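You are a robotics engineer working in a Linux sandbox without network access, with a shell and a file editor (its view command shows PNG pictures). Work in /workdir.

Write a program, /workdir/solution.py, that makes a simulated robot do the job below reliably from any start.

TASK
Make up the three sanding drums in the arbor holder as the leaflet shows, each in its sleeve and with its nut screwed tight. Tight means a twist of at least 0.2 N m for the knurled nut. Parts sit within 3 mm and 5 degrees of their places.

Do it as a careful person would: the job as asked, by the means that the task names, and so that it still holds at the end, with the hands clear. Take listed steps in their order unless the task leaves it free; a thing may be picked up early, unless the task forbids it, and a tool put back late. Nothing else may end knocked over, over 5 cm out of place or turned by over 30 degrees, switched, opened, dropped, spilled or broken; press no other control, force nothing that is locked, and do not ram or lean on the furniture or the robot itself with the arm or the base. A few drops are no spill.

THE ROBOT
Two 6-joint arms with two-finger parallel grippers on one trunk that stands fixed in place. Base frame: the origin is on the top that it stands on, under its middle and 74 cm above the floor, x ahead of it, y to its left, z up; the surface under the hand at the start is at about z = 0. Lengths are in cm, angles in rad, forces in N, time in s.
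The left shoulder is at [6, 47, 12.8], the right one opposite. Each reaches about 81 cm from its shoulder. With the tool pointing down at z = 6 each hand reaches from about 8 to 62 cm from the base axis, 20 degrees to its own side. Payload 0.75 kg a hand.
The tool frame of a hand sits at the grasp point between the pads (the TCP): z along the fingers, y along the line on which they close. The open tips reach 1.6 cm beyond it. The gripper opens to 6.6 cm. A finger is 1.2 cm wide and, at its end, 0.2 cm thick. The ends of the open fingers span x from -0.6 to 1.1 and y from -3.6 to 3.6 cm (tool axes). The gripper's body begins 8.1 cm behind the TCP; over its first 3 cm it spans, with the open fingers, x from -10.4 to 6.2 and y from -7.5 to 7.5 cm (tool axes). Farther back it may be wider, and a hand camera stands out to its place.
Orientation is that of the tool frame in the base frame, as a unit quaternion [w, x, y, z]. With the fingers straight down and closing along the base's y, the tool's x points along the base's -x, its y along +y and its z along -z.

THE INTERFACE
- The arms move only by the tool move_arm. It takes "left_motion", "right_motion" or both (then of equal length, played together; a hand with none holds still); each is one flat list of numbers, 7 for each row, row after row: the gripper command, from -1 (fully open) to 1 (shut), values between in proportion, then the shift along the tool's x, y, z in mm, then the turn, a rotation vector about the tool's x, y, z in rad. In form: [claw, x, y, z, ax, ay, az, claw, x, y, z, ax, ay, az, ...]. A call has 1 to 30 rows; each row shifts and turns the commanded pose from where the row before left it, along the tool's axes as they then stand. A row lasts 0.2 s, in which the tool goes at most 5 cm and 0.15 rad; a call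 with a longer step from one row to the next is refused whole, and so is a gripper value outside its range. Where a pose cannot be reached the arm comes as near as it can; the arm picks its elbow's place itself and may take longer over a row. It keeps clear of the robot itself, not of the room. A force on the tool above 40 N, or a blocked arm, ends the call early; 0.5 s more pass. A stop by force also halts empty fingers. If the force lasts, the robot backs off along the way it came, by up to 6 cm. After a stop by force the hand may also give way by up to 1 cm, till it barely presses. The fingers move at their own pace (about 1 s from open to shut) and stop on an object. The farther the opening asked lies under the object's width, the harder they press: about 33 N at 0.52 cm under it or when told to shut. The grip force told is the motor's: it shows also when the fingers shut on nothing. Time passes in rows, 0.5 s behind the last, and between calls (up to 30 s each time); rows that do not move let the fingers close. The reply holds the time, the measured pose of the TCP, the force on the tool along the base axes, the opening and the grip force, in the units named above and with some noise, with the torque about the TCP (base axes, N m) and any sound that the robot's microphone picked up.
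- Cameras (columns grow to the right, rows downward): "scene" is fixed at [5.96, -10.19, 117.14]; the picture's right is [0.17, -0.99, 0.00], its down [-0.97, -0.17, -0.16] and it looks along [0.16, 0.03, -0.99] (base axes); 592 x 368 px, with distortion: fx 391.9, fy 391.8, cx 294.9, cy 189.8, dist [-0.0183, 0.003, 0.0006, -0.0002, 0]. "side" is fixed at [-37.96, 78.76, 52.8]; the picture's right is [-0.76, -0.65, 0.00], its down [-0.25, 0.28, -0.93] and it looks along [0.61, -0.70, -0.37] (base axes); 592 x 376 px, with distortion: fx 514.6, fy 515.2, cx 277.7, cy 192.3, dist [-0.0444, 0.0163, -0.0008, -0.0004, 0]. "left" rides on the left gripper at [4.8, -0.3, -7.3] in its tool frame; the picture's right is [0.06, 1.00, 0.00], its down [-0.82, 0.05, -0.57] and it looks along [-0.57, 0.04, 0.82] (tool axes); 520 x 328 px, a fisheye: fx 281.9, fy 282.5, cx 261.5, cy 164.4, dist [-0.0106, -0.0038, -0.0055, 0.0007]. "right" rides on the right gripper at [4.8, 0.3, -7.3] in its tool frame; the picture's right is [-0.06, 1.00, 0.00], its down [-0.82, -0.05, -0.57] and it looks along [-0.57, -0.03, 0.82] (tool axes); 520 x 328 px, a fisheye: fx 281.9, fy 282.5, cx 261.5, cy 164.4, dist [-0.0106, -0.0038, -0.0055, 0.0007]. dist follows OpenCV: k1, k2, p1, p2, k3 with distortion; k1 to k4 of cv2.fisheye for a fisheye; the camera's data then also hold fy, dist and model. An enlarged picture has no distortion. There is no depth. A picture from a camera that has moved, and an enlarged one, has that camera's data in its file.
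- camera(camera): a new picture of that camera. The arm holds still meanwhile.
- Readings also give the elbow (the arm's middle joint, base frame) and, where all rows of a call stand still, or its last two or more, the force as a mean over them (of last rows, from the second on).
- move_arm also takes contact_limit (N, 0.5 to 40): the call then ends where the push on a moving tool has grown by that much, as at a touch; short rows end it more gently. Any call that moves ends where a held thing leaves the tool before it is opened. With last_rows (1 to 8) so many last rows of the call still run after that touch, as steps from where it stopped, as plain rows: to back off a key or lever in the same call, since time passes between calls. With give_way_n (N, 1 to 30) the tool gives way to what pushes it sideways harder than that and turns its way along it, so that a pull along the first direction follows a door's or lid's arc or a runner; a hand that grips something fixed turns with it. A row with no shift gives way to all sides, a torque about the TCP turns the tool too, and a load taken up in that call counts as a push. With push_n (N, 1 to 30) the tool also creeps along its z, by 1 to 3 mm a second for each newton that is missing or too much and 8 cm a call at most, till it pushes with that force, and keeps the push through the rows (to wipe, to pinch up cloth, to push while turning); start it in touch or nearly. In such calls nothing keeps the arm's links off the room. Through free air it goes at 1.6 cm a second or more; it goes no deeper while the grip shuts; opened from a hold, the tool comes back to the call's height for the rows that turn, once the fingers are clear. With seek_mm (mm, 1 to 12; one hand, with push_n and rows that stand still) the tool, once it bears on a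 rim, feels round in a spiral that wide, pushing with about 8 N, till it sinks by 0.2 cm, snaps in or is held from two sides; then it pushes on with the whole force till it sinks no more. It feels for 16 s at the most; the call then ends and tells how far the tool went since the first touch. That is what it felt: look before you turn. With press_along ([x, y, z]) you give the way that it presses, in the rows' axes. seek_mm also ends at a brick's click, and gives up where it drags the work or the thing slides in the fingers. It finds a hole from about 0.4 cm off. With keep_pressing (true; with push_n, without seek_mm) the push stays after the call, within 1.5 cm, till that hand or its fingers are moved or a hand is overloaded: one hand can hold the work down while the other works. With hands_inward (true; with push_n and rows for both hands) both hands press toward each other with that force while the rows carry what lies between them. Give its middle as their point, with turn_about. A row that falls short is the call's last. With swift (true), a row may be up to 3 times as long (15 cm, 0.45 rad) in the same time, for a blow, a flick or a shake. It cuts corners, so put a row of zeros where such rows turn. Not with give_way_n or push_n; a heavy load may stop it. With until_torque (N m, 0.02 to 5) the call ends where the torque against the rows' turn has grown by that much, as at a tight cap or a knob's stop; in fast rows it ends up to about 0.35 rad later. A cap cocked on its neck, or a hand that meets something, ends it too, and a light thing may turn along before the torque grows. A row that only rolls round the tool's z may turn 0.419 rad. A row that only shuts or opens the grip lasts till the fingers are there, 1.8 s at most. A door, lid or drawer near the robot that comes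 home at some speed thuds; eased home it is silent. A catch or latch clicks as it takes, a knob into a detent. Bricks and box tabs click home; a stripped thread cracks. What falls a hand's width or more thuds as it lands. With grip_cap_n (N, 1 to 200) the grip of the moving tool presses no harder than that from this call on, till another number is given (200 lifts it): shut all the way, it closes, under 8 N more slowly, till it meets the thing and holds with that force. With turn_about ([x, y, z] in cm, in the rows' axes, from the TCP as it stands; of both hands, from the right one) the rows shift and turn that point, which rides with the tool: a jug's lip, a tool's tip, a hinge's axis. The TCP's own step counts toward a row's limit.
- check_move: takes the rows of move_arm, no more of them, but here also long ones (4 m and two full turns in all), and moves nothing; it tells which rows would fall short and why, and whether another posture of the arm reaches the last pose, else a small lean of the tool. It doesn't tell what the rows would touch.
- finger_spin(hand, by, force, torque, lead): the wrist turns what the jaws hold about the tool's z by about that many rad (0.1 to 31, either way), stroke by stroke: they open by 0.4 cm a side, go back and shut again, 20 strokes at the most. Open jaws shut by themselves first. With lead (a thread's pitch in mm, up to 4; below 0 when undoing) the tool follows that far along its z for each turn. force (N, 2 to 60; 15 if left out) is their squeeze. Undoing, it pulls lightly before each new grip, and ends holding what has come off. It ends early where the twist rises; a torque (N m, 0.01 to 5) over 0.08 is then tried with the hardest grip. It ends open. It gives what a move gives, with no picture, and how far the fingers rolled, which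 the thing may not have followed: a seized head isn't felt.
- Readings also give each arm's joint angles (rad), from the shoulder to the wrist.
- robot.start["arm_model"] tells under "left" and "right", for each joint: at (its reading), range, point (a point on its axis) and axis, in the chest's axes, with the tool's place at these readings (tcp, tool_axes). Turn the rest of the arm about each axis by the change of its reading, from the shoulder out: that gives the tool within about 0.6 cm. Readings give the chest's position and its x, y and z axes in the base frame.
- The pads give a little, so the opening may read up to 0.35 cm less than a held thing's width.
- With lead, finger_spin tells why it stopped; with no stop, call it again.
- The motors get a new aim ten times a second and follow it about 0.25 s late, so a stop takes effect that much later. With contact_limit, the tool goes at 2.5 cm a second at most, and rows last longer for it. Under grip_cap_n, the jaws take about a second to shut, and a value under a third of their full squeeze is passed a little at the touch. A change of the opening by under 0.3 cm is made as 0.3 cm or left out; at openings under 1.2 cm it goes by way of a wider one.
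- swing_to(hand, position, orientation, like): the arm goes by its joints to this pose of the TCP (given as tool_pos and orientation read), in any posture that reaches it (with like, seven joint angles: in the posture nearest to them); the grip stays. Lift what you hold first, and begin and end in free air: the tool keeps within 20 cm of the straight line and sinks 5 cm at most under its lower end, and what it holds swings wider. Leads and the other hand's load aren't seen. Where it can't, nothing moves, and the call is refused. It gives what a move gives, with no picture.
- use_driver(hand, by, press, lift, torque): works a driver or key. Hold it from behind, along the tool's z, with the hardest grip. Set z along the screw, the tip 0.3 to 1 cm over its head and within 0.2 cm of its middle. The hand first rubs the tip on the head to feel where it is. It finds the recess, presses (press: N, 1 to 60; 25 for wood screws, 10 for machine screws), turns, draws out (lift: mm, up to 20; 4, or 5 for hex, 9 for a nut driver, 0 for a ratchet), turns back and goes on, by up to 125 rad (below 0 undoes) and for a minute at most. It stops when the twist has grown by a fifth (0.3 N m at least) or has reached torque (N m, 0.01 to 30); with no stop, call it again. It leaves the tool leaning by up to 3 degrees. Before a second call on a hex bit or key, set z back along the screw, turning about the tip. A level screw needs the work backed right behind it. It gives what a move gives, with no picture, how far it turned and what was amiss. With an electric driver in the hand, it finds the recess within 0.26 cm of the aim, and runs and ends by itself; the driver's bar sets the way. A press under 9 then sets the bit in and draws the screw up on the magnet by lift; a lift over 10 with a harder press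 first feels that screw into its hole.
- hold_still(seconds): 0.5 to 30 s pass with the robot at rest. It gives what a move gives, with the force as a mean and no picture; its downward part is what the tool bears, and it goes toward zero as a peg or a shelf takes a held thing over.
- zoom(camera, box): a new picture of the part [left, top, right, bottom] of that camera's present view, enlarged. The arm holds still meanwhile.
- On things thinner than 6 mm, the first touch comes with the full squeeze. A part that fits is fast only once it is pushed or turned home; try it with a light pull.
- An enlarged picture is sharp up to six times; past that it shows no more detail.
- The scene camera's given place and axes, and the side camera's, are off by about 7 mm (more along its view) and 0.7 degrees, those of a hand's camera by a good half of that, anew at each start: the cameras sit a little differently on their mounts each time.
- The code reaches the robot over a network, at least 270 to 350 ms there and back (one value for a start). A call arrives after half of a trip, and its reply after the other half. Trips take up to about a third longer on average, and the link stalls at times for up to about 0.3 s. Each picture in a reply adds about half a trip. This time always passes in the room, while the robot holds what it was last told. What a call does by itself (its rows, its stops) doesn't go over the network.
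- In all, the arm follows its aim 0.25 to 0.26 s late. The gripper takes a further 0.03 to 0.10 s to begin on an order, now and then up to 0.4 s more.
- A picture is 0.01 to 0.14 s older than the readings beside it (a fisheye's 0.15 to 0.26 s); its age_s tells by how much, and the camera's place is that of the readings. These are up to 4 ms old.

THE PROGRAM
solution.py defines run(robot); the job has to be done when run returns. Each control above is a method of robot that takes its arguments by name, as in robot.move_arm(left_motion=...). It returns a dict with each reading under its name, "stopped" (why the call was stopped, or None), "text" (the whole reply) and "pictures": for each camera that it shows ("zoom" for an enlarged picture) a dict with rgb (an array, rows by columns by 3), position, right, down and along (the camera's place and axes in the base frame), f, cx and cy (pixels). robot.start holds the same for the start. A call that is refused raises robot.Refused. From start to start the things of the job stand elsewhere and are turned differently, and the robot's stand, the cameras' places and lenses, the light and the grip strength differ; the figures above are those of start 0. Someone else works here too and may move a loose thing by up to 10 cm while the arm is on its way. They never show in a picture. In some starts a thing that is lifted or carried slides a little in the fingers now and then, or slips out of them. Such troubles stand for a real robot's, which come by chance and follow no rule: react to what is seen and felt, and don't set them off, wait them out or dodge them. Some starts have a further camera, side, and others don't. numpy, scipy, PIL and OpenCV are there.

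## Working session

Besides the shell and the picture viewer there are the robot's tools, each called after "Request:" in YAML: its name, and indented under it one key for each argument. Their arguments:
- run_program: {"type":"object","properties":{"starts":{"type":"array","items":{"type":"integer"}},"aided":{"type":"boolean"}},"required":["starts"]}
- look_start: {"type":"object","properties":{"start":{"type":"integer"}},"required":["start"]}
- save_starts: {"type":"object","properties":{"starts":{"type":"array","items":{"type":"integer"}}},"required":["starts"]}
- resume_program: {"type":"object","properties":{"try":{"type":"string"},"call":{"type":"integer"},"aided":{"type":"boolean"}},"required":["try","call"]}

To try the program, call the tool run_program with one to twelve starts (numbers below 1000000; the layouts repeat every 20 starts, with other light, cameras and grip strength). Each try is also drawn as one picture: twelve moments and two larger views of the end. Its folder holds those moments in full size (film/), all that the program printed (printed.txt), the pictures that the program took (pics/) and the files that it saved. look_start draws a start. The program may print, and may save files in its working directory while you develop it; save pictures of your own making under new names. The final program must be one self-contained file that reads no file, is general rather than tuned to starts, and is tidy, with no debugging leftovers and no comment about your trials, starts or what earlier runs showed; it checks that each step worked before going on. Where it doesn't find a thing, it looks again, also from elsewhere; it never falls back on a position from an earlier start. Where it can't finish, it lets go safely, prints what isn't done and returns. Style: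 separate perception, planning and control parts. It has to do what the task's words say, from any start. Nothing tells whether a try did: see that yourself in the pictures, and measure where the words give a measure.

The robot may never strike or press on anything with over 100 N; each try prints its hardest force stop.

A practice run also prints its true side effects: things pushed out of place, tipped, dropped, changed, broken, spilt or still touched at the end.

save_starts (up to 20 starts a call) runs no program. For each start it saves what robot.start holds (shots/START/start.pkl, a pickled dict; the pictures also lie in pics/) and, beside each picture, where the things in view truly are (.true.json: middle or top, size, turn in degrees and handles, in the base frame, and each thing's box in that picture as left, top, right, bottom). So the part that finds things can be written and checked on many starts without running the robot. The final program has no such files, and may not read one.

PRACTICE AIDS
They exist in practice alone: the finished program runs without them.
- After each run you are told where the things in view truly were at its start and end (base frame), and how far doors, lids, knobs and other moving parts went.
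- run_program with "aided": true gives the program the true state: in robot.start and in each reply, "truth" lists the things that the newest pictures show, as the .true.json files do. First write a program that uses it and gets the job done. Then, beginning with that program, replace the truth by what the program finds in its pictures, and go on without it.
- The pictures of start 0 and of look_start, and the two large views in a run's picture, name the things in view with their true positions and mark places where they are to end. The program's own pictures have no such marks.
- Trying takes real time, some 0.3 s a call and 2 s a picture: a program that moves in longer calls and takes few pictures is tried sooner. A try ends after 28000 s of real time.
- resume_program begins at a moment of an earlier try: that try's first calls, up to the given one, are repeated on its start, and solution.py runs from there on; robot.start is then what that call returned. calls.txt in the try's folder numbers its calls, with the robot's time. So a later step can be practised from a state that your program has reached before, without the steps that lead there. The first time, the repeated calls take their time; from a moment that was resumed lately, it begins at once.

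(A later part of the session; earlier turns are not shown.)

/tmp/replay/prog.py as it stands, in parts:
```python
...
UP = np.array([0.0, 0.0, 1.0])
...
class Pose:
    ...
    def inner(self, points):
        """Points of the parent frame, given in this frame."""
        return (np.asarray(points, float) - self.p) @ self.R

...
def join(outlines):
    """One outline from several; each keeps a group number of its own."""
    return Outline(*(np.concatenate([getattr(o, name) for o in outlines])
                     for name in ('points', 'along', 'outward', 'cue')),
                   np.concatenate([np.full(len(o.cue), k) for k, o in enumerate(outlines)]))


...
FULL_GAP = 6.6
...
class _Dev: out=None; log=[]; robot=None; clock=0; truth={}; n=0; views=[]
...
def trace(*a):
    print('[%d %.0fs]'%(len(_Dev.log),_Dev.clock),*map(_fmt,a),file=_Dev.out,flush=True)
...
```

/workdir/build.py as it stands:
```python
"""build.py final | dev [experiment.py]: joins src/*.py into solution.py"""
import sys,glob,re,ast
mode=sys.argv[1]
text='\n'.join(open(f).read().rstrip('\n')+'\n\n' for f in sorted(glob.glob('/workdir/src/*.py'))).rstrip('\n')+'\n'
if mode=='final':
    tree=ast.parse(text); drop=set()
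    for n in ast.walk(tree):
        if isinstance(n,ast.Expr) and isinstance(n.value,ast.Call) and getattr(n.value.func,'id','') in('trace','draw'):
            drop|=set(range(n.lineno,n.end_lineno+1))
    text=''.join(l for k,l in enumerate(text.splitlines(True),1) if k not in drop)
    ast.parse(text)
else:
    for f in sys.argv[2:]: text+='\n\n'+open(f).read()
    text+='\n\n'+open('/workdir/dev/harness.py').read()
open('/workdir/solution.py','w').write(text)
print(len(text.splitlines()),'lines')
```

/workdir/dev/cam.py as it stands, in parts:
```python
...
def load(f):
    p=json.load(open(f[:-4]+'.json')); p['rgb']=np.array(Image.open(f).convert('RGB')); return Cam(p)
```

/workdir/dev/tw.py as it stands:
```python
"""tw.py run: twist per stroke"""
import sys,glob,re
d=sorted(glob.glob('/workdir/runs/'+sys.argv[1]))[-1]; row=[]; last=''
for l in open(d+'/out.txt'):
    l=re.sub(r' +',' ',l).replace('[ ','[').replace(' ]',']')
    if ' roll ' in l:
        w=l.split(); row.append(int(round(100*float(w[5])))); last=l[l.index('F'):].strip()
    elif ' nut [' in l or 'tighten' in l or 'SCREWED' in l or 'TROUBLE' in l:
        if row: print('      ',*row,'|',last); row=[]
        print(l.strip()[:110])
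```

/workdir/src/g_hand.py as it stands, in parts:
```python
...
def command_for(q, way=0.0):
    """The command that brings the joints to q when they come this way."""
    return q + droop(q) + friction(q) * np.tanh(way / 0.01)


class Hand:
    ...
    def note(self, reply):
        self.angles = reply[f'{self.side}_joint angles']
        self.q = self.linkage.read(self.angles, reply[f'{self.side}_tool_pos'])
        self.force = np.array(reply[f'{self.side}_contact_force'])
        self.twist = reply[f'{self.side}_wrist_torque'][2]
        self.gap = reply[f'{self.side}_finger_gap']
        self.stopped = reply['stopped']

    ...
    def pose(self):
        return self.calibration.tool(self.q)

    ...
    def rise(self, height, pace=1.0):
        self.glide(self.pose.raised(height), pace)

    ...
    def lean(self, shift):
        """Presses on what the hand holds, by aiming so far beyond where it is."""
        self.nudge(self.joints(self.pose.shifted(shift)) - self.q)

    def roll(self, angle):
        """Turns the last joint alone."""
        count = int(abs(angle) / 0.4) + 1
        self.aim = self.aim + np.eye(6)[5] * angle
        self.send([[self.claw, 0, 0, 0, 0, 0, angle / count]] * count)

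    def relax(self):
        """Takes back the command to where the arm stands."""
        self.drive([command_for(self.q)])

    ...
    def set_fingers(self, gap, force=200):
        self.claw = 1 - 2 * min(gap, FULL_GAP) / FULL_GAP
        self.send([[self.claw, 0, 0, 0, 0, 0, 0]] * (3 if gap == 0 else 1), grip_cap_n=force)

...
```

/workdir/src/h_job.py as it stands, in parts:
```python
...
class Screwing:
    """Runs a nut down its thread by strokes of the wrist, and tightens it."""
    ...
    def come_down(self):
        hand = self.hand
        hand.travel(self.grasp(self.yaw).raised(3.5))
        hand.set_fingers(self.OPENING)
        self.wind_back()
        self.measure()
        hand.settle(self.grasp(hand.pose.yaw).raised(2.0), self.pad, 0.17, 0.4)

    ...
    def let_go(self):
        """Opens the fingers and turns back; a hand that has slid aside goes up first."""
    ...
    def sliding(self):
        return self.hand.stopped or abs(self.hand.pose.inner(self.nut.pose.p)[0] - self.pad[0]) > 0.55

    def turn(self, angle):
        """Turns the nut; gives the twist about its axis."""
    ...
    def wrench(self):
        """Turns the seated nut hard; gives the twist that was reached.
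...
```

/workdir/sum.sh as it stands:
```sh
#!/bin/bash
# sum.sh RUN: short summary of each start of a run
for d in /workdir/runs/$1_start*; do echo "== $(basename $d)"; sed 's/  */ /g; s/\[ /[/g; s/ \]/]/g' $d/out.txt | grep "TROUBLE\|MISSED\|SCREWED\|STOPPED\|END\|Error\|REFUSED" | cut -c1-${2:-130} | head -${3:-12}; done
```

```bash
cd /workdir && ./sum.sh 028 120 9
```

```text
== 028_start15
[360 610s] STOPPED move_arm stopped in row 6 (right hand): the held thing left the tool; the commanded pose is now the m
[360 610s] TROUBLE the right arm was stopped on its way
[665 1039s] SCREWED [0.26 0.29] [0.12 0.05 0.05]
[836 1297s] SCREWED [0.27 0.28] [0.01 -0.02 -0.02]
[1022 1595s] SCREWED [0.25 0.3] [0.06 -0. 0.03]
[1025 1604s] END real 1686.093 cpu 76.252
== 028_start16
[103 199s] TROUBLE the arbor is not in the fingers as it should be
[107 212s] END real 199.840 cpu 21.490
== 028_start17
[654 1031s] SCREWED [0. 0. 0.02 0.02 0.23 0.24] [0.07 0.08 0.06]
[901 1409s] SCREWED [0.19 0.19 0.2 0.2 0.23 0.23] [-0.04 0.03 -0.01]
[1316 2035s] SCREWED [0.15 0.15 0.15 0.15 0.15 0.16 0.16 0.17 0.18 0.21 0.23] [0.05 0.05 0.04]
[1316 2035s] TROUBLE the medium nut does not screw home
[1715 2641s] SCREWED [0.13 0.15 0.15 0.16 0.17 0.18 0.19 0.19 0.19 0.19 0.2 0.2 0.2 0.2 0.2 0.2 0.21 0.21] [0.05 0.04 0.
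[1715 2641s] TROUBLE the medium nut does not screw home
[2053 3158s] SCREWED [0. 0.18 0.19 0.19 0.19 0.19 0.19 0.2 0.2 0.2 0.2 0.2 0.21 0.21 0.23 0.23] [0.03 0.05 0.04]
[2055 3165s] END real 3290.734 cpu 81.424
== 028_start18
[679 1066s] SCREWED [0.18 0.2 0.21 0.23 0.23 0.24] [-0.04 0. 0.01]
[943 1481s] SCREWED [0. 0.15 0.19 0.21 0.23 0.26] [0.06 0.03 0.05]
[1131 1762s] SCREWED [0.25 0.27] [0.06 0. 0.02]
[1133 1768s] END real 1866.174 cpu 63.685
== 028_start19
[307 505s] TROUBLE the small sleeve is not in the fingers as it should be
[311 519s] END real 484.822 cpu 35.091
== 028_start40
[633 1026s] SCREWED [0.11 0.18 0.23 0.24 0.27 0.27] [0.03 0.05 0.06]
[822 1316s] SCREWED [0.24 0.26 0.27] [-0.02 -0.07 -0.04]
[1022 1630s] SCREWED [0.29 0.32] [0.02 -0.01 -0.01]
[1024 1638s] END real 1805.991 cpu 64.122
== 028_start41
[848 1242s] SCREWED [0.12 0.14 0.15 0.15 0.18 0.18 0.19 0.19 0.19 0.2 0.2] [0.01 0. -0.02]
[848 1242s] TROUBLE the medium nut does not screw home
[853 1254s] END real 1392.122 cpu 49.636
== 028_start42
[115 223s] STOPPED move_arm stopped in row 4 (left hand): the held thing left the tool; the commanded pose is now the me
[115 223s] TROUBLE the left arm was stopped on its way
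[151 271s] TROUBLE the arbor is nowhere to be seen
[153 278s] END real 229.475 cpu 23.386
== 028_start43
[586 898s] SCREWED [0.24 0.25 0.26] [0. -0.01 -0.02]
[845 1280s] SCREWED [0.17 0.18 0.19 0.21 0.22 0.22 0.28] [0.04 0.02 0.05]
[1090 1678s] TROUBLE the fingers missed the small nut
[1232 1879s] SCREWED [0.19 0.19 0.21 0.21 0.22 0.23] [0.1 0.09 0.1]
[1234 1885s] END real 1995.845 cpu 68.905
== 028_start44
[653 976s] SCREWED [0.2 0.22 0.23 0.23 0.24 0.25] [0.05 0.04 0.08]
[904 1344s] SCREWED [0.19 0.2 0.22 0.22 0.22 0.25] [-0.03 -0.03 -0.05]
[1212 1786s] SCREWED [0.2 0.2 0.21 0.21 0.23 0.24] [0.01 -0.02 -0.03]
[1214 1792s] END real 1980.700 cpu 59.646
== 028_start46
[279 462s] TROUBLE no clear way for the left arm
[321 546s] MISSED 25.458
[343 607s] TROUBLE a pose is beyond the left arm
[347 612s] END real 538.370 cpu 40.217
== 028_start5
[586 925s] SCREWED [0.21 0.28 0.3] [0.11 0.13 0.09]
[830 1298s] SCREWED [0.19 0.22 0.22 0.22 0.23 0.25] [0.04 0.03 0.04]
[1007 1560s] SCREWED [0.29 0.29] [-0. -0.02 -0.08]
[1010 1569s] END real 1696.595 cpu 70.091
```

```bash
cd /workdir && python3 dev/tw.py 028_start41 | grep -v "nut \[" | tail -22 | cut -c1-130; python3 dev/tw.py 028_start17 | grep -v "nut \[" | sed -n '52,66p' | cut -c1-130; python3 - <<'EOF'
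import pickle,glob,numpy as np
for d in sorted(glob.glob('/workdir/runs/028*')):
    s,log=pickle.load(open(d+'/log.pkl','rb'))
    g=[max(e[3].get(h+'_grip_force',0) for e in log) for h in('left','right')]
    print(d[-8:],g)
EOF
```

```text
       1 1 1 | F [2.9 3.1 4.6] gap 2.450 [0.16 0.18 1.52]
       0 0 3 | F [2.2 3. 6.8] gap 2.450 [0.16 0.05 1.85]
       1 4 2 | F [2.1 1.8 0.9] gap 2.480 [0.1 0.05 1.97]
       2 5 1 4 1 0 -1 5 1 0 0 -1 -1 2 0 1 | F [-0.8 -3. 7.1] gap 2.500 [0.18 0.03 1.85]
       0 3 3 2 2 7 0 1 0 4 6 2 2 -1 1 2 2 0 14 15 | F [0.2 0.4 1.8] gap 2.450 [-0.14 -0.05 1.97]
       11 12 11 8 | F [1.2 5.4 -0.7] gap 2.500 [0.82 -0.4 2.38]
       12 18 | F [1.3 0.4 -0.3] gap 2.450 [0.4 0.03 1.83]
       10 15 16 14 10 | F [-1.4 4.9 -2.8] gap 2.520 [0.9 -0.28 2.14]
       9 23 27 | F [0.5 2.7 6.6] gap 2.480 [0.48 0.04 1.49]
       -1 18 18 17 14 -5 | F [0.7 8.8 -1.6] gap 2.480 [0.85 -0.19 2.27]
       10 16 20 14 10 7 | F [2.6 10.3 -1.4] gap 2.450 [0.82 -0.33 2.03]
       5 16 13 11 | F [1.8 7.1 -0.2] gap 2.520 [0.84 -0.28 1.95]
       6 16 13 | F [0.2 3.5 3.4] gap 2.480 [0.33 -0.01 1.76]
       4 14 16 10 | F [2.1 8.3 0.8] gap 2.500 [0.85 -0.28 2.12]
       4 17 18 | F [0.7 0.8 0.] gap 2.480 [0.48 0.03 2.06]
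       -1 10 15 20 18 9 5 | F [1.4 8.1 -1.4] gap 2.450 [0.92 -0.23 2.3]
       3 14 20 14 12 6 17 17 22 | F [-0.6 7.4 0.4] gap 2.450 [0.84 -0.33 1.91]
       6 18 22 14 14 5 | F [-1. 1.9 -0.4] gap 2.500 [0.89 -0.29 1.91]
       7 9 16 21 12 8 | F [0.1 6.2 0.3] gap 2.520 [0.88 -0.29 1.88]
       5 15 21 17 11 5 | F [-1.7 5. -1.] gap 2.450 [0.93 -0.31 2.1]
[848 1242s] SCREWED [0.12 0.14 0.15 0.15 0.18 0.18 0.19 0.19 0.19 0.2 0.2] [0.01 0. -0.02]
[848 1242s] TROUBLE the medium nut does not screw home
       12 18 11 8 11 | F [3.3 9.5 -0.9] gap 2.450 [0.84 -0.26 1.77]
[1316 2035s] SCREWED [0.15 0.15 0.15 0.15 0.15 0.16 0.16 0.17 0.18 0.21 0.23] [0.05 0.05 0.04]
[1316 2035s] TROUBLE the medium nut does not screw home
[1320 2040s] ===== tighten medium nut right
       11 18 | F [-0.3 0.4 0.2] gap 2.460 [0.51 0.04 1.56]
       12 20 15 12 2 | F [2.4 8.3 -0.3] gap 2.450 [0.87 -0.11 2.13]
       13 20 12 | F [0.7 6.7 -5.] gap 2.530 [0.85 -0.25 1.85]
       11 12 14 11 8 | F [4. 9.5 -1.3] gap 2.450 [0.84 -0.2 1.89]
       14 16 | F [0.9 1.3 1.8] gap 2.460 [0.39 0.05 1.94]
       18 19 13 10 10 | F [1.6 6.2 -2.5] gap 2.430 [0.94 -0.27 2.05]
       19 18 15 7 6 19 | F [0.3 7.1 -1.1] gap 2.450 [0.82 -0.3 1.93]
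       18 22 14 10 4 | F [2.1 8.3 -1.2] gap 2.450 [0.8 -0.22 2.17]
       23 18 14 8 | F [-1.3 4.6 -3.] gap 2.500 [0.88 -0.28 2.11]
       20 19 10 6 4 | F [3.3 8.6 -0.6] gap 2.450 [0.83 -0.28 2.]
       20 19 15 8 9 | F [0.6 6. 0.7] gap 2.450 [0.83 -0.28 2.02]
_start15 [33.6, 33.8]
_start16 [0.2, 25.4]
_start17 [25.8, 26.0]
_start18 [33.8, 33.8]
_start19 [33.5, 0.3]
_start40 [34.0, 33.9]
_start41 [23.5, 23.8]
_start42 [23.3, 23.8]
_start43 [27.6, 27.8]
_start44 [31.0, 30.6]
_start46 [33.6, 33.8]
8_start5 [30.6, 30.6]
```

```bash
cd /workdir && cat > dev/rel.py <<'EOF'
"""rel.py runs: per nut, relative angle left to the final one (deg) : twist, for steps near the seat"""
import sys,pickle,glob,numpy as np
def nuts(d):
    start,log=pickle.load(open(d+'/log.pkl','rb')); out={}
    for l in open(d+'/out.txt'):
        if '= tighten' in l: side=l.split()[-1]; name=l.split()[-3]
        elif ' roll ' in l and 'twist' in l:
            w=l.split(); r=log[int(w[0][1:])-1][3]; p=np.array(r[side+'_tool_pos'])
            y={t['name'].split()[-1]:t['yaw'] for t in r.get('truth',[]) if np.linalg.norm(np.array(t['centre'][:2])-p[:2])<4.5}
            if 'arbor' in y and 'nut' in y: out.setdefault(name,[]).append((float(w[5]),y['arbor'],y['nut'],r[side+'_grip_force'],float(w[3])))
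    return out
if __name__=='__main__':
  for pat in sys.argv[1:]:
    for d in sorted(glob.glob('/workdir/runs/'+pat)):
        for name,rows in nuts(d).items():
            R=np.array(rows); rel=(R[:,2]-R[:,1]); left=(rel-rel[-1]+20)%360-20
            k=len(left)-1
            while k>0 and left[k-1]>left[k]-3 and left[k-1]<45 and left[k-1]-left[k]<20: k-=1
            s=[]; low=99
            for i in range(k,len(left)):
                if left[i]<low-1.5 or (left[i]<low and i==len(left)-1): s.append('%d:%d'%(left[i],R[i,0]*100)); low=left[i]
            print(d[-7:],name[:3],'%dN'%R[:,3].max(),'n',len(left)-k,*s)
EOF
python3 dev/rel.py '028*'
```

```text
start15 sma 33N n 15 2:27 0:18
start15 lar 33N n 17 34:-1 22:4 11:11 6:11 4:23 2:28 0:20
start15 med 33N n 18 39:0 27:3 16:5 8:7 4:14 2:32 0:18
start17 sma 25N n 22 3:18 1:7 0:11
start17 lar 25N n 42 38:3 27:2 16:5 10:8 6:19 4:19 2:17 0:3
start17 med 26N n 260 12:13 10:16 8:20 6:18 4:12 2:10 0:21
start18 lar 33N n 50 33:2 22:5 14:10 9:13 7:18 5:20 3:20 1:11 -1:20
start18 med 33N n 32 18:8 13:8 8:14 5:18 3:22 1:17 0:28
start18 sma 33N n 23 39:3 27:4 14:7 7:18 3:24 1:24 0:23
start40 sma 34N n 40 7:16 4:18 2:3 0:28
start40 med 33N n 24 42:0 31:0 20:3 9:10 3:28 1:12 0:14
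start40 lar 33N n 23 35:-1 23:6 12:10 6:21 4:32 2:22 0:31
start41 med 23N n 80 40:1 28:2 17:1 11:14 8:14 6:18 4:26 2:17 0:4
start43 lar 27N n 25 44:7 33:10 22:5 10:11 6:11 4:22 1:23 -1:12
start43 med 27N n 44 17:6 9:15 7:23 5:20 3:30 1:17 0:22
start43 sma 27N n 57 5:13 3:29 1:14 -1:12
start44 med 30N n 38 4:25 2:4 0:22
start44 lar 30N n 34 40:4 29:5 18:5 15:6 8:11 4:13 2:17 0:7
start44 sma 30N n 48 43:-2 31:-3 20:1 11:9 8:10 6:16 4:20 2:13 0:19
_start5 sma 30N n 20 3:13 1:25 0:27
_start5 med 30N n 41 5:0 3:-2 1:18 0:10
_start5 lar 30N n 20 39:5 26:2 14:8 6:21 2:19 0:23
```

```bash
cd /workdir && grep -E " nut \[.*idle" runs/028_start41/out.txt | sed -n 6,10p | cut -c1-100; grep -n " roll " runs/028_start41/out.txt | sed -n '34,36p' | cut -c1-60; cat > dev/x11.py <<'EOF'
RESUME=('028_start41',NNN)
_take=Screwing.take_hold
def rel(h):
    p=np.array(_Dev.log[-1][3][h.side+'_tool_pos'])
    y={t['name'].split()[-1]:t['yaw'] for t in _Dev.truth if np.linalg.norm(np.array(t['centre'][:2])-p[:2])<4.5}
    return (y['nut']-y['arbor'])%360
def again(s): s.let_go(); _take(s)
def undo(s,goal):
    h=s.hand
    for k in range(6):
        h.set_fingers(4.4); h.relax(); h.roll(0.5-h.aim[5]); _take(s)
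        for j in range(14):
            if 25<(rel(h)-goal)%360<180 or s.sliding(): break
            h.roll(-0.4 if (rel(h)-goal+180)%360-180<8 else -0.2)
        ok=25<(rel(h)-goal)%360<180; trace('EXP   undo',j,rel(h))
        again(s)
        if ok: return
def steps(s,n,step):
    out=[]
    for k in range(n):
        t=s.turn(step); out.append('%d:%d'%(rel(s.hand),100*t))
        if s.sliding(): break
    return ' '.join(out)+' at %s'%s.hand.pose.inner(s.nut.pose.p)
def to_seat(s,goal):
    while 22<(rel(s.hand)-goal)%360<180: s.turn(0.12)
def take_hold(s):
    if len(_Dev.log)<RESUME[1]: return _take(s)
    h=s.hand; _take(s); tw=[0,0]
    while min(tw[-2:])<0.09:
        if h.aim[5]>2.3: again(s)
        tw.append(s.turn(0.15))
    goal=rel(h); trace('EXP goal',goal); again(s)
    def A(): trace('EXP slow',steps(s,22,0.05))
    def B():
        for k in range(4): trace('EXP fast',steps(s,1,1.59)); again(s)
    def C():
        for k in range(3): t=s.wrench(); trace('EXP wrench',t,rel(h)); again(s)
    def D():
        for k in range(3): h.lean(h.pose.R@(0,0.6,0)-0.15*UP); trace('EXP leanfast',steps(s,2,0.399)); again(s)
    def E():
        for k in range(3): h.lean(-0.15*UP); trace('EXP 0.2',steps(s,6,0.2)); again(s)
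    def F():
        for k in range(2):
            r=h.robot.finger_spin(hand=h.side,by=1.5,force=30,torque=0.35,lead=1.25); h.note(r); trace('EXP spin',rel(h),r['text'][:300].replace('\n',' '))
            h.aim,h.adrift=command_for(h.q),True; h.claw=1-2*4.4/FULL_GAP; h.set_fingers(4.4); h.rise(3.5); s.come_down(); _take(s)
    for f in (A,B,C,D,E,F):
        undo(s,goal); to_seat(s,goal); f(); again(s)
    raise SystemError
Screwing.take_hold=take_hold
EOF
```

```text
[485 751s]    nut [-0.63 -0.28  2.86] 0.012 0.965 tool [-1.68 -2.58 22.88] idle 0.040
[498 771s]    nut [-0.63 -0.09  1.04] 0.012 0.956 tool [-1.86 -1.64 22.88] idle -0.080
[522 800s]    nut [-0.6  -0.56  0.35] 0.019 0.969 tool [-2.03 -1.57 20.65] idle 0.080
[550 833s]    nut [-0.61 -0.24  0.31] 0.022 0.930 tool [-3.24 -2.8  19.33] idle 0.010
[564 855s]    nut [-0.31 -0.5  -0.9 ] 0.019 0.900 tool [ 0.25  0.01 57.99] idle 0.060
362:[527 807s]    roll -2.117 twist 0.026 F [3.1 3.1 4.7] ga
363:[528 808s]    roll -1.918 twist 0.018 F [0.5 0.8 2.3] ga
364:[529 810s]    roll -1.716 twist 0.025 F [-1.8 -2.8  0.1]
```

```bash
cd /workdir && sed -i 's/NNN/514/' dev/x11.py && python3 build.py dev dev/x11.py
```

```text
2089 lines
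```

Request:
resume_program:
  try: "028_start41"
  call: 514
  aided: true

```text
start 41: the program ran to its end; ended at 1471 s after 486 calls; force stops 0; side effects: drum nut2 is still touched; picture: runs/029_start41/film.png
truly, at the start (base frame, cm): arbor middle [25.5, 17.0, 5.0], turned -90.0 degrees; small rubber drum middle [55.0, 28.5, 2.7], turned -80.0 degrees; small sanding sleeve middle [11.8, -21.3, 2.5], turned 37.0 degrees; arbor middle [25.5, 11.5, 5.0], turned -73.0 degrees; medium rubber drum middle [40.4, 26.4, 2.7], turned 144.0 degrees; medium sanding sleeve middle [51.0, -4.7, 2.5], turned -12.0 degrees; arbor middle [25.5, 6.0, 5.0], turned -56.0 degrees; large rubber drum middle [11.5, 10.8, 2.7], turned 90.0 degrees; large sanding sleeve middle [24.3, -7.1, 2.5], turned -40.0 degrees; knurled nut middle [34.1, 25.0, 0.7], turned 107.0 degrees; knurled nut middle [32.0, -18.9, 0.7], turned -166.0 degrees; knurled nut middle [25.9, -24.4, 0.7], turned 162.0 degrees; leaflet middle [65.9, -0.8, 13.3], turned -91.0 degrees
truly, at the end (base frame, cm): arbor middle [37.6, 8.5, 5.4], turned -90.0 degrees; small rubber drum middle [37.6, 8.4, 6.2], turned -109.0 degrees; small sanding sleeve middle [37.6, 8.4, 6.2], turned 26.0 degrees; arbor middle [37.6, -1.0, 5.4], turned -155.0 degrees; medium rubber drum middle [37.6, -1.0, 6.2], turned 26.0 degrees; medium sanding sleeve middle [37.5, -1.0, 6.2], turned -63.0 degrees; arbor middle [37.6, -10.5, 5.4], turned -89.0 degrees; large rubber drum middle [37.5, -10.5, 6.2], turned 57.0 degrees; large sanding sleeve middle [37.6, -10.5, 6.2], turned -55.0 degrees; knurled nut middle [34.1, 25.0, 0.7], turned 107.0 degrees; knurled nut middle [32.0, -18.9, 0.7], turned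 -166.0 degrees; knurled nut middle [37.6, -1.1, 9.5], turned 39.0 degrees; leaflet middle [65.9, -0.8, 13.3], turned -91.0 degrees
  self.take_hold()
    ~~~~~~~~~~~~~~^^
  File "solution.py", line 2024, in take_hold
    raise SystemError
SystemError
```

```bash
cd /workdir && grep -E "EXP|STOPPED|TROUBLE|Error" runs/029_start41/out.txt | sed 's/  */ /g' | cut -c1-330 | head -60
```

```text
[551 864s] EXP goal 199.000
[576 897s] EXP undo 3 232.000
[609 934s] EXP slow 216:5 213:3 204:-2 204:2 203:4 202:8 202:8 200:8 200:16 200:4 200:9 199:6 200:6 200:8 200:2 200:10 198:20 197:19 197:26 196:22 195:22 195:15 at [ 0.48 -0.14 2.21]
[627 957s] EXP undo 2 225.000
[638 972s] EXP fast 194:6 at [ 1.34 -0.43 2.08]
[657 997s] EXP fast 194:22 at [ 0.78 -0.1 1.74]
[672 1017s] STOPPED move_arm stopped in row 4 (right hand): the held thing left the tool; the commanded pose is now the measured one
[672 1017s] EXP fast 194:0 at [ 2.13 -0.55 1.59]
[686 1038s] STOPPED move_arm stopped in row 4 (right hand): the held thing left the tool; the commanded pose is now the measured one
[686 1038s] EXP fast 193:0 at [ 2.05 -0.7 2.29]
[721 1085s] EXP undo 4 236.000
[744 1112s] EXP wrench 0.190 196.000
[762 1133s] EXP wrench 0.187 195.000
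[779 1153s] EXP wrench 0.181 195.000
[812 1199s] EXP undo 3 237.000
[827 1218s] EXP leanfast 203:4 194:20 at [ 0.31 -0.25 2.09]
[839 1232s] EXP leanfast 194:22 194:2 at [ 0.63 -0.01 1.82]
[850 1246s] EXP leanfast 194:17 194:-1 at [ 0.54 -0.01 2.08]
[877 1280s] EXP undo 4 230.000
[895 1301s] EXP 0.2 206:8 199:13 200:7 198:14 195:25 194:14 at [ 0.28 -0.04 1.96]
[910 1318s] EXP 0.2 194:3 194:11 193:11 194:0 194:1 194:3 at [0.22 0.01 2.07]
[923 1334s] EXP 0.2 194:6 194:10 193:14 194:-5 194:0 193:-2 at [ 0.04 -0.09 2.04]
[951 1368s] EXP undo 4 229.000
[964 1389s] EXP spin 195.000 clock: 1389.1 left_tool_pos: [29.02, 61.11, 24.87] left_orientation: [0.002, -0.272, 0.962, 0.0] left_contact_force: [0.3, -0.2, 0.2] left_mean force: [0.08, -0.04, -0.05] left_wrist_torque: [0.0, 0.01, 0.01] left_finger_gap: 4.3 left_grip_force: 0.2 left_joint angles: [-0.552, -0.295, 0.0, 1.812, 0
[977 1440s] EXP spin 194.000 clock: 1440.2 left_tool_pos: [29.02, 61.11, 24.87] left_orientation: [0.002, -0.272, 0.962, 0.0] left_contact_force: [-0.5, -0.2, 0.1] left_mean force: [0.05, 0.06, -0.1] left_wrist_torque: [-0.01, -0.02, 0.0] left_finger_gap: 4.3 left_grip_force: 0.1 left_joint angles: [-0.552, -0.295, 0.0, 1.813, 
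 raise SystemError
SystemError
```

```bash
cd /workdir && for s in 16 19; do tail -7 runs/028_start$s/out.txt | sed 's/  */ /g' | cut -c1-150; ls runs/028_start$s/v*.jpg | tail -4; done; cat mont.py | head -20; cat dev/moves.py
```

```text
[99 197s] lower [ 24.51 24.66 -22.19] F [ 6.5 4.3 12. ]
[100 198s] lower [ 26.44 26.26 -24.32] F [ 5.9 4.8 13. ]
[101 199s] lower [ 28.39 28.43 -26.74] F [ 7. 5. 10.8]
[102 199s] hold arbor [-2.27 -1.4 3.42 -1.28 3.08 -0. ] 113 299 gap 0.700
[103 199s] hold arbor [ 20.51 -1.87 -5.61 -1.05 -31.13 -0.01] 151 425 gap 0.700
[103 199s] TROUBLE the arbor is not in the fingers as it should be
[107 212s] END real 199.840 cpu 21.490
runs/028_start16/v092_031_hold.jpg
runs/028_start16/v102_032_hold.jpg
runs/028_start16/v103_033_hold.jpg
runs/028_start16/v104_034_trouble.jpg
[303 503s] lower [ 1.27 -1.37 -49.44] F [1.1 0.9 1.8]
[304 504s] lower [ 1.34 -1.48 -51.44] F [ 0.9 -0.4 2.2]
[305 505s] lower [ 1.44 -1.31 -54.49] F [ 1. -0.8 2.9]
[306 505s] hold small sleeve [-1.44 -0.05 8.59 -0.07 0.96 0. ] 42 198 gap 2.890
[307 505s] hold small sleeve [ 4.33 -0.07 23.14 -0.56 -18.84 -0. ] 61 189 gap 2.890
[307 505s] TROUBLE the small sleeve is not in the fingers as it should be
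[311 519s] END real 484.822 cpu 35.091
runs/028_start19/v287_069_holder.jpg
runs/028_start19/v306_070_hold.jpg
runs/028_start19/v307_071_hold.jpg
runs/028_start19/v308_072_trouble.jpg
import sys
from PIL import Image
def mont(files, out, cols=2, scale=1.0):
    ims=[Image.open(f).convert('RGB') if isinstance(f,str) else f for f in files]
    w=max(i.width for i in ims); h=max(i.height for i in ims)
    rows=(len(ims)+cols-1)//cols
    M=Image.new('RGB',(w*cols,h*rows))
    for k,i in enumerate(ims): M.paste(i,((k%cols)*w,(k//cols)*h))
    if scale!=1: M=M.resize((int(M.width*scale),int(M.height*scale)),Image.LANCZOS)
    M.save(out)
if __name__=='__main__':
    mont(sys.argv[4:], sys.argv[1], int(sys.argv[2]), float(sys.argv[3]))
"""moves.py run: when things truly moved"""
import sys,pickle,glob,numpy as np
d=sorted(glob.glob('/workdir/runs/'+sys.argv[1]))[-1]; start,log=pickle.load(open(d+'/log.pkl','rb')); pat=sys.argv[2]
last=None
for c,(n,_,kw,r) in enumerate([(0,0,0,start)]+log):
    for t in r.get('truth') or []:
        if pat in t['name']:
            p=np.array(t['centre'])
            if last is None or np.abs(p-last).max()>0.25: print(c,n,r.get('clock'),t['name'],p,{k:v for k,v in t.items() if k in('yaw','tilt','size','foot_top_z')}); last=p
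```

```bash
cd /workdir && grep -A40 "=====" runs/028_start16/out.txt | sed 's/  */ /g' | cut -c1-110 | head -38;  tail -28 runs/028_start19/out.txt | head -20| sed 's/  */ /g' | cut -c1-110; python3 mont.py /tmp/m.png 3 0.7 runs/028_start16/v092_031_hold.jpg runs/028_start16/v103_033_hold.jpg runs/028_start16/v104_034_trouble.jpg runs/028_start19/v306_070_hold.jpg runs/028_start19/v307_071_hold.jpg runs/028_start19/v308_072_trouble.jpg
```

```text
[64 144s] ===== arbor large right 0.350 None 0.147
[67 155s] sight arbor <[19.29 5.82 0.36] tilt 0.2 yaw -1> moved [-0.02 0.05 -0.04] 425 463
[69 158s] settle 2 [-0.05 -1.44 -1.45]
[70 158s] sight arbor <[19.27 5.8 0.37] tilt 0.2 yaw -1> moved [-0.01 -0.02 0.01] 432 465
[73 164s] settle 2 [ 0.45 -0.84 -0.3 ]
[74 166s] gap 0.700 width 0.800
[76 168s] hold arbor [ 9.38 -0.42 -2.53 -0.49 -12.55 -0. ] 189 302 gap 0.700
[77 168s] hold arbor [ 9.66 -0.4 -2.7 -0.48 -12.87 -0. ] 214 303 gap 0.700
[77 168s] turn 16.500 0.154 0.012
[79 174s] hold arbor [-2.47 0.01 1.27 0.1 3.95 0. ] 195 300 gap 0.700
[80 174s] hold arbor [-1.97 -0.02 0.38 0.11 3.59 0. ] 202 296 gap 0.700
[80 174s] turn 15.000 0.308 0.066
[81 174s] holder 0.068 [ 0.04 0. 0.16 -0.04 -0.02 -0.01] 101 131
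[82 178s] settle 1 [-1.17 -0.52 -1.69]
[83 179s] lower [-0.86 -2.17 7.04] F [-0.3 0.5 0.6]
[84 180s] lower [ 0.37 -0.29 4.34] F [-0.4 0.3 0.9]
[85 181s] lower [ 1.44 -0.92 0.18] F [-0.2 -0.2 -0.2]
[86 182s] lower [ 1.62 -0.91 -2.36] F [1.3 1.4 1. ]
[87 183s] lower [ 1.69 -0.52 -3.12] F [0.6 0.5 4.2]
[88 184s] lower [ 1.91 1.52 -3.58] F [1.1 0.2 5.9]
[89 186s] lower [ 2.25 2.49 -3.54] F [1.1 0.2 7.3]
[90 187s] lower [ 3.86 4.23 -3.91] F [ 2.8 1.8 10.7]
[91 187s] hold arbor [ 1.43 -1.12 -1.8 -1.12 -3.28 0. ] 169 312 gap 0.700
[92 187s] hold arbor [ 1.12 -1.02 -4.27 -0.9 -0.6 -0. ] 194 298 gap 0.700
[92 187s] left 1.584
[92 187s] lower [ 5.44 4.36 -8.16] F [ 2.8 1.8 10.7]
[93 190s] lower [ 9. 8.53 -9.87] F [ 2.7 2.9 13.4]
[94 191s] lower [ 13.13 12.6 -12.15] F [ 3.5 4.5 15.1]
[95 192s] lower [ 16.17 15.58 -13.94] F [ 5.5 3.7 15.4]
[96 193s] lower [ 18.78 18.38 -16.32] F [ 4.6 2.5 14.6]
[97 194s] lower [ 21.01 20.31 -18.31] F [ 5.2 3.1 13.9]
[98 196s] lower [ 23.24 22.9 -20.54] F [ 7. 4. 12.8]
[99 197s] lower [ 24.51 24.66 -22.19] F [ 6.5 4.3 12. ]
[100 198s] lower [ 26.44 26.26 -24.32] F [ 5.9 4.8 13. ]
[101 199s] lower [ 28.39 28.43 -26.74] F [ 7. 5. 10.8]
[102 199s] hold arbor [-2.27 -1.4 3.42 -1.28 3.08 -0. ] 113 299 gap 0.700
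[103 199s] hold arbor [ 20.51 -1.87 -5.61 -1.05 -31.13 -0.01] 151 425 gap 0.700
[103 199s] TROUBLE the arbor is not in the fingers as it should be
[275 462s] sight small sleeve <[ 32.76 -16. -0.03] tilt 0.0 yaw 0> moved [0.05 0.02 0.08] 238 246
[279 468s] settle 4 [-0.02 -0.23 -2.45]
[280 468s] sight small sleeve <[ 32.76 -16.02 0. ] tilt 0.1 yaw 0> moved [-0. -0.01 0.03] 223 228
[281 471s] settle 0 [0.61 0.17 1.3 ]
[282 474s] gap 2.890 width 2.994
[284 476s] hold small sleeve [-0.26 0.19 0.28 -0.18 0.14 0. ] 196 221 gap 2.920
[286 482s] hold small sleeve [ 0.04 0.03 -0.03 0.03 -0.02 -0. ] 189 221 gap 2.920
[287 482s] holder 0.070 [-0.1 -0.05 -0.09 -0.03 0. 0.03] 48 54
[290 487s] settle 3 [ 0.11 -1.07 -0.98]
[291 488s] lower [-0.47 1.29 6.6 ] F [ 1.2 -1.5 1.9]
[292 489s] lower [-0.59 3.1 1.99] F [-0.7 2.4 2.1]
[293 490s] lower [ 1.32 1.4 -0.14] F [-1.8 1.9 3.9]
[294 492s] lower [ 2.24 0.15 -0.61] F [0.3 0. 6.3]
[295 493s] lower [ 3.8 -0.13 -0.97] F [1.3 0.9 7.4]
[296 494s] lower [ 1.63 -0.31 -9.04] F [ 0.3 -1.1 1.7]
[297 496s] lower [ 3.08 -1.06 -12.21] F [0.5 0.7 6.3]
[298 497s] lower [ 3.14 -0.96 -14.43] F [0. 0.4 5.4]
[299 498s] lower [ 3.11 -1.8 -21.6 ] F [ 0.4 -1.6 5.9]
[300 499s] lower [ 2.93 -1.51 -25.42] F [1.6 0.3 6.8]
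[301 501s] lower [ 1.65 -1.69 -29.32] F [1.1 0.2 4.8]
```

View /tmp/m.png

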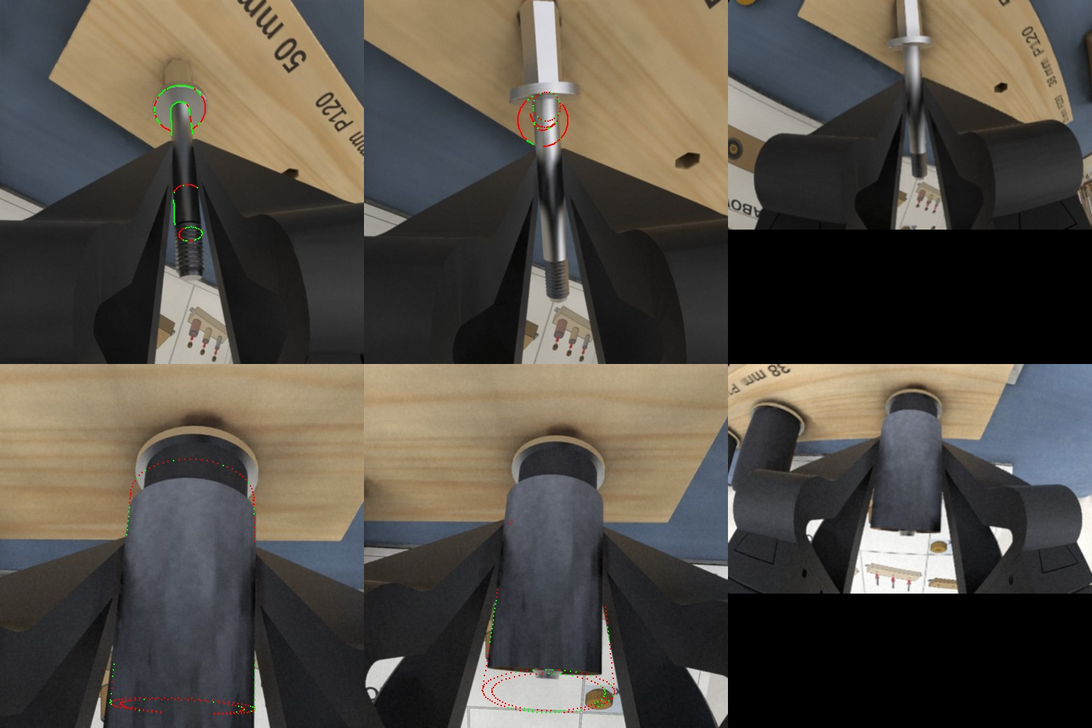

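```bash
cd /workdir && sed 's/  */ /g' runs/028_start15/out.txt | grep -B8 -A8 STOPPED | cut -c1-130; echo; sed 's/  */ /g' runs/028_start42/out.txt | grep -B5 STOPPED | cut -c1-130; echo;  sed 's/  */ /g' runs/028_start46/out.txt | grep -B2 -A60 "no clear way" | grep -v "lower" | cut -c1-150; python3 dev/moves.py 028_start15 "large sanding" | head -8;  python3 dev/moves.py 028_start46 "small sanding" | head -12
```

```text
[348 589s] seated small sleeve [ 0.13 1.08 -0.59 0.1 0.03 -0. ] 196 198
[348 589s] ===== sleeve medium right 0.200 None 0.089
[351 595s] sight medium sleeve <[ 8.2 -20.77 -0.04] tilt 0.1 yaw -0> moved [-0.02 -0. 0.07] 339 343
[353 598s] settle 2 [-0.51 0.04 -0.74]
[354 598s] sight medium sleeve <[ 8.2 -20.78 -0.03] tilt 0.1 yaw -0> moved [-0. -0.01 0.01] 337 343
[356 602s] settle 1 [0.28 0.37 0.19]
[357 605s] gap 4.140 width 4.294
[359 607s] hold medium sleeve [-0.08 0.33 -0.26 -0.1 -0.18 0. ] 278 315 gap 4.140
[360 610s] STOPPED move_arm stopped in row 6 (right hand): the held thing left the tool; the commanded pose is now the measured on
[360 610s] TROUBLE the right arm was stopped on its way
[383 622s] found medium sleeve [ 7.73 -21.49 -0.12] 0.966
[383 622s] ===== sleeve medium right 0.050 None 0.543
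[386 638s] sight medium sleeve <[ 7.72 -21.5 -0.06] tilt 0.1 yaw -0> moved [-0.02 -0.02 0.05] 335 340
[387 640s] settle 1 [-0.1 -0.96 0.1 ]
[388 640s] sight medium sleeve <[ 7.73 -21.49 -0.05] tilt 0.1 yaw -0> moved [0.01 0.02 0.02] 331 340
[390 644s] settle 1 [ 0.16 -0.72 0.61]
[391 647s] gap 4.140 width 4.294

[104 205s] sight arbor <[15.14 14.41 0.35] tilt 0.1 yaw 1> moved [ 0.01 -0.02 0. ] 410 452
[111 216s] settle 6 [-0.23 -0.46 0.49]
[112 217s] gap 0.680 width 0.800
[114 220s] hold arbor [ 0.28 -0.37 0.8 -0.26 -0.26 0. ] 273 299 gap 0.680
[114 220s] turn 16.500 0.712 0.410
[115 223s] STOPPED move_arm stopped in row 4 (left hand): the held thing left the tool; the commanded pose is now the measured one

[279 462s] seated medium drum [ 0.35 -0.89 0.22 -0.14 -0.16 -0. ] 374 432
[279 462s] ===== sleeve small left 0.350 None 1.619
[279 462s] TROUBLE no clear way for the left arm
[283 469s] ===== sleeve small left 0.500 None 2.001
[286 477s] sight small sleeve <[ 7.97 7.01 -0.03] tilt 0.1 yaw -0> moved [0.11 0.02 0.07] 238 265
[287 478s] settle 1 [-0.13 -0.61 1.4 ]
[288 478s] sight small sleeve <[ 7.94 6.97 -0.04] tilt 0.1 yaw 0> moved [-0.03 -0.04 -0.01] 219 237
[299 492s] settle 9 [-1.4 1.58 7.26]
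[300 495s] gap 2.910 width 2.994
[302 499s] hold small sleeve [-0.28 -0.55 0.03 -0.6 -0.18 0. ] 205 216 gap 2.910
[304 504s] hold small sleeve [-0.09 0.01 0.01 -0. 0.06 -0. ] 208 216 gap 2.910
[305 504s] holder 0.075 [ 0.1 -0.01 0.28 -0.01 0.02 -0.09] 111 140
[315 529s] settle 9 [ 4.97 23.67 10.95]
[321 546s] hold small sleeve [ 0.05 0.03 0.02 0.03 -0.05 0. ] 213 216 gap 2.910
[321 546s] left 25.458
[321 546s] MISSED 25.458
[325 555s] hold small sleeve [-0.05 -0.01 0.01 0. 0.02 0. ] 206 216 gap 2.910
[326 555s] holder 0.071 [-0.06 0.09 0.12 0.01 0.02 -0.05] 112 139
[336 581s] settle 9 [ 6.15 26. 11.08]
[343 607s] TROUBLE a pose is beyond the left arm
[347 612s] END real 538.370 cpu 40.217
0 0 0.0 large sanding sleeve [ 34.9 -33.9   2.5] {'size': [5.5, 5.5, 5.0], 'yaw': -112.0, 'tilt': 0, 'foot_top_z': [0.0, 5.0]}
425 move_arm 694.5 large sanding sleeve [ 34.9 -33.8   5.7] {'size': [5.5, 5.5, 5.0], 'yaw': -112.0, 'tilt': 1, 'foot_top_z': [3.1, 8.2]}
427 move_arm 699.0 large sanding sleeve [ 27.6 -15.7  13.4] {'size': [5.5, 5.5, 5.0], 'yaw': -81.0, 'tilt': 0, 'foot_top_z': [10.9, 15.9]}
430 move_arm 701.7 large sanding sleeve [ 27.7 -15.6  12.9] {'size': [5.5, 5.5, 5.0], 'yaw': -81.0, 'tilt': 0, 'foot_top_z': [10.4, 15.4]}
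431 move_arm 703.0 large sanding sleeve [ 27.6 -15.6  11.9] {'size': [5.5, 5.5, 5.0], 'yaw': -81.0, 'tilt': 0, 'foot_top_z': [9.4, 14.4]}
432 move_arm 704.0 large sanding sleeve [ 27.6 -15.5  11.6] {'size': [5.5, 5.5, 5.0], 'yaw': -81.0, 'tilt': 0, 'foot_top_z': [9.1, 14.1]}
433 move_arm 705.2 large sanding sleeve [ 27.6 -15.5  11.3] {'size': [5.5, 5.5, 5.0], 'yaw': -81.0, 'tilt': 0, 'foot_top_z': [8.7, 13.8]}
434 move_arm 706.2 large sanding sleeve [ 27.6 -15.5  11. ] {'size': [5.5, 5.5, 5.0], 'yaw': -81.0, 'tilt': 1, 'foot_top_z': [8.5, 13.6]}
0 0 0.0 small sanding sleeve [6.1 7.3 2.5] {'size': [3.0, 3.0, 5.0], 'yaw': -178.0, 'tilt': 0, 'foot_top_z': [0.0, 5.0]}
301 move_arm 499.1 small sanding sleeve [ 7.1  7.4 12.9] {'size': [3.0, 3.0, 5.0], 'yaw': -171.0, 'tilt': 1, 'foot_top_z': [10.4, 15.5]}
303 move_arm 504.1 small sanding sleeve [27.2 15.9 21.5] {'size': [3.0, 3.0, 5.0], 'yaw': -160.0, 'tilt': 2, 'foot_top_z': [18.9, 24.0]}
306 move_arm 508.2 small sanding sleeve [27.4 15.8 14.1] {'size': [3.0, 3.0, 5.0], 'yaw': -162.0, 'tilt': 2, 'foot_top_z': [11.6, 16.7]}
307 move_arm 510.4 small sanding sleeve [29.6 11.4 15.2] {'size': [3.0, 3.0, 5.0], 'yaw': -165.0, 'tilt': 5, 'foot_top_z': [12.6, 17.9]}
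308 move_arm 513.0 small sanding sleeve [24.5 16.1 18.7] {'size': [3.0, 3.0, 5.0], 'yaw': -167.0, 'tilt': 4, 'foot_top_z': [16.1, 21.4]}
309 move_arm 515.2 small sanding sleeve [27.6 16.1 14. ] {'size': [3.0, 3.0, 5.0], 'yaw': -160.0, 'tilt': 2, 'foot_top_z': [11.5, 16.6]}
310 move_arm 517.3 small sanding sleeve [30.1 11.8 15.2] {'size': [3.0, 3.0, 5.0], 'yaw': -163.0, 'tilt': 5, 'foot_top_z': [12.6, 17.9]}
311 move_arm 520.0 small sanding sleeve [24.8 16.5 18.7] {'size': [3.0, 3.0, 5.0], 'yaw': -166.0, 'tilt': 3, 'foot_top_z': [16.1, 21.3]}
312 move_arm 522.2 small sanding sleeve [28.1 15.8 14.2] {'size': [3.0, 3.0, 5.0], 'yaw': -164.0, 'tilt': 4, 'foot_top_z': [11.6, 16.8]}
313 move_arm 524.3 small sanding sleeve [30.1 11.8 15.6] {'size': [3.0, 3.0, 5.0], 'yaw': -163.0, 'tilt': 6, 'foot_top_z': [12.9, 18.3]}
314 move_arm 526.9 small sanding sleeve [24.6 16.3 18.8] {'size': [3.0, 3.0, 5.0], 'yaw': -166.0, 'tilt': 4, 'foot_top_z': [16.1, 21.4]}
```

```bash
cd /workdir && cat dev/calls.py | head -20; python3 dev/calls.py 028_start46 left 284 309 | cut -c1-200; python3 - <<'EOF'
import pickle
s,log=pickle.load(open('/workdir/runs/028_start46/log.pkl','rb'))
for k in (290,295,300):
    t=log[k][3]['text']; print(k+1,[l for l in t.split('\n') if not l.startswith(('left_','right_','chest','clock'))][:4])
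EOF
```

```text
"""calls.py run side first last: the readings of some calls"""
import sys,pickle,glob,numpy as np
np.set_printoptions(precision=3,suppress=True,linewidth=220)
d=sorted(glob.glob('/workdir/runs/'+sys.argv[1]))[-1]; side=sys.argv[2]; start,log=pickle.load(open(d+'/log.pkl','rb'))
for c in range(int(sys.argv[3]),int(sys.argv[4])+1):
    n,_,kw,r=log[c-1]
    if side+'_tool_pos' not in r: print(c,n); continue
    m=np.reshape(kw.get(side+'_motion',[0]*7),(-1,7))
    f=lambda v:'['+' '.join('%g'%round(x,3) for x in v)+']'
    print(c,n[:4],'%.1f'%r['clock'],len(m),f(np.round(m[:,1:].sum(0),2)),'p',f(r[side+'_tool_pos']),'q',f(np.delete(r[side+'_joint angles'],2)),'F',f(r[side+'_contact_force']),'T',f(r[side+'_wrist_torque']),r[side+'_finger_gap'],r[side+'_grip_force'],(r['stopped'] or '')[:40])
284 move 475.3 18 [153.63 -188.37 49.25 0.03 -0.25 0.1] p [5.54 6.59 9.35] q [1.705 0.005 2.131 -0.463 0.592 0.846] F [0.1 -0.5 2.2] T [0.03 -0.04 -0.01] 6.6 0.0 
285 move 476.6 1 [0 0 0 0 0 0] p [5.59 6.62 9.27] q [1.705 0.007 2.135 -0.468 0.586 0.852] F [-0.3 -1.4 2.9] T [0.08 0 0] 4.8 0.0 
286 zoom
287 move 478.4 1 [3.77 -0.99 7.7 0 0 0] p [5.57 6.53 8.41] q [1.705 0.026 2.143 -0.489 0.564 0.88] F [0.4 -0.4 1.7] T [0.06 -0.06 0.02] 4.8 0.1 
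288 zoom
289 move 481.5 7 [22.17 -0.88 35.96 0 0 0] p [5.43 6.58 4.8] q [1.707 0.105 2.189 -0.586 0.459 0.993] F [0.4 0 0.7] T [-0.06 0.03 0.01] 4.8 0.1 
290 move 482.6 1 [2.77 -0.54 6.44 0 -0 0] p [5.33 6.65 4.73] q [1.707 0.106 2.189 -0.572 0.461 0.983] F [-0.9 1.1 0.8] T [-0.04 0.06 0.02] 4.8 0.0 
291 move 483.6 1 [1.98 -0.38 6.19 0 -0.01 0.01] p [5.33 6.66 4.72] q [1.707 0.106 2.189 -0.572 0.461 0.983] F [0.2 1 0.3] T [-0.03 -0.03 -0.01] 4.8 0.1 
292 move 484.7 1 [2.39 -0.74 6.03 0 -0.01 0.01] p [5.33 6.67 4.71] q [1.707 0.106 2.189 -0.572 0.461 0.983] F [0.5 0.4 1] T [-0.06 0.01 0.02] 4.8 0.1 
293 move 485.7 1 [2.81 -1.07 5.87 0.01 -0 0.01] p [5.33 6.67 4.7] q [1.707 0.106 2.189 -0.572 0.461 0.983] F [0.6 0.8 1.7] T [-0.06 0.01 0.02] 4.8 0.1 
294 move 486.8 1 [3.27 -1.34 5.68 0.01 -0 0.01] p [5.33 6.68 4.69] q [1.707 0.106 2.189 -0.572 0.461 0.983] F [0.6 1.2 0.2] T [-0.05 0.05 0.03] 4.8 0.1 
295 move 487.9 1 [3.7 -1.61 5.53 0.01 -0 0.01] p [5.33 6.68 4.68] q [1.707 0.106 2.189 -0.572 0.461 0.983] F [0.1 2 0.3] T [-0.06 0.03 -0.01] 4.8 0.0 
296 move 488.9 1 [4.17 -1.82 5.35 0.01 0 0.01] p [5.33 6.69 4.68] q [1.707 0.106 2.189 -0.572 0.461 0.983] F [0 1.4 0.1] T [-0.03 -0.03 0.01] 4.8 0.0 
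297 move 490.0 1 [4.67 -2.02 5.28 0.01 0 0.01] p [5.33 6.68 4.67] q [1.707 0.106 2.189 -0.572 0.461 0.983] F [0.5 0.1 1.3] T [-0.03 0.01 0.01] 4.8 0.0 
298 move 491.1 1 [5.17 -2.15 5.07 0.01 0.01 0.01] p [5.33 6.68 4.66] q [1.707 0.106 2.189 -0.572 0.461 0.983] F [-2 0.8 0.4] T [-0.04 0.01 0.02] 4.8 0.0 
299 move 492.1 1 [5.62 -2.26 4.9 0.02 0.01 0.01] p [5.33 6.69 4.65] q [1.707 0.106 2.189 -0.572 0.461 0.983] F [1.1 1.1 0.3] T [-0.05 0.04 0.01] 4.8 0.1 
300 move 494.8 3 [0 0 0 0 0 0] p [5.37 6.63 4.68] q [1.707 0.108 2.189 -0.581 0.459 0.988] F [0.4 -0.2 1.2] T [-0.07 0.02 -0.04] 2.91 6.5 
301 move 499.1 17 [-68.39 13.73 -95.45 -0.08 -0.02 -0.1] p [6.79 6.66 15.19] q [1.714 -0.056 1.986 -0.447 0.857 0.867] F [0.1 0.3 -3.1] T [-0.07 -0.01 0.01] 2.91 6.0 
302 zoom
303 move 504.1 14 [-76.59 225.64 -24.32 -0.15 0.04 -0.17] p [27.18 15.51 23.65] q [1.063 -0.237 1.883 -0.187 1.019 0.248] F [1.1 -3.3 2.1] T [0.09 0.02 0.05] 2.91 5.4 
304 zoom
305 camera
306 move 508.2 9 [37.37 -4.15 67.95 0.05 -0.02 0.04] p [27.26 15.37 16.28] q [1.03 -0.204 2.112 -0.148 0.712 0.19] F [-0.5 -1.1 2.2] T [0.07 0.05 0.02] 2.91 6.4 
307 move 510.4 6 [-54.38 -13.35 11.01 0.03 -0.08 0.05] p [29.34 11 17.33] q [1.03 -0.086 1.97 -0.122 0.677 0.122] F [-2.4 3.7 -1.9] T [0.03 0 0.05] 2.91 5.5 
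308 move 513.0 9 [44.01 -11.99 -65.12 0.04 0.16 -0.01] p [24.63 15.69 20.83] q [1.054 -0.251 1.97 -0.045 0.984 0.089] F [2 -3 0.4] T [-0.05 -0.08 0.03] 2.91 5.9 
309 move 515.2 7 [6.36 25.15 57.63 -0.1 -0.06 -0.09] p [27.43 15.58 16.17] q [1.038 -0.195 2.101 -0.188 0.738 0.262] F [-0.4 -0.3 2.8] T [0.03 0.01 -0.03] 2.91 6.0 
291 ["left hand out of reach, approached as far as the arm can: row 1 (row 1: the arm would meet the robot's body; short by 0.7 cm and 0.017 rad)", "left joints allow a turn about the tool's z of: [2.269, 0.0]"]
296 ["left hand out of reach, approached as far as the arm can: row 1 (row 1: the arm would meet the robot's body; short by 0.7 cm and 0.017 rad)", "left joints allow a turn about the tool's z of: [2.269, 0.0]"]
301 ["left joints allow a turn about the tool's z of: [3.84, -2.094]"]
```

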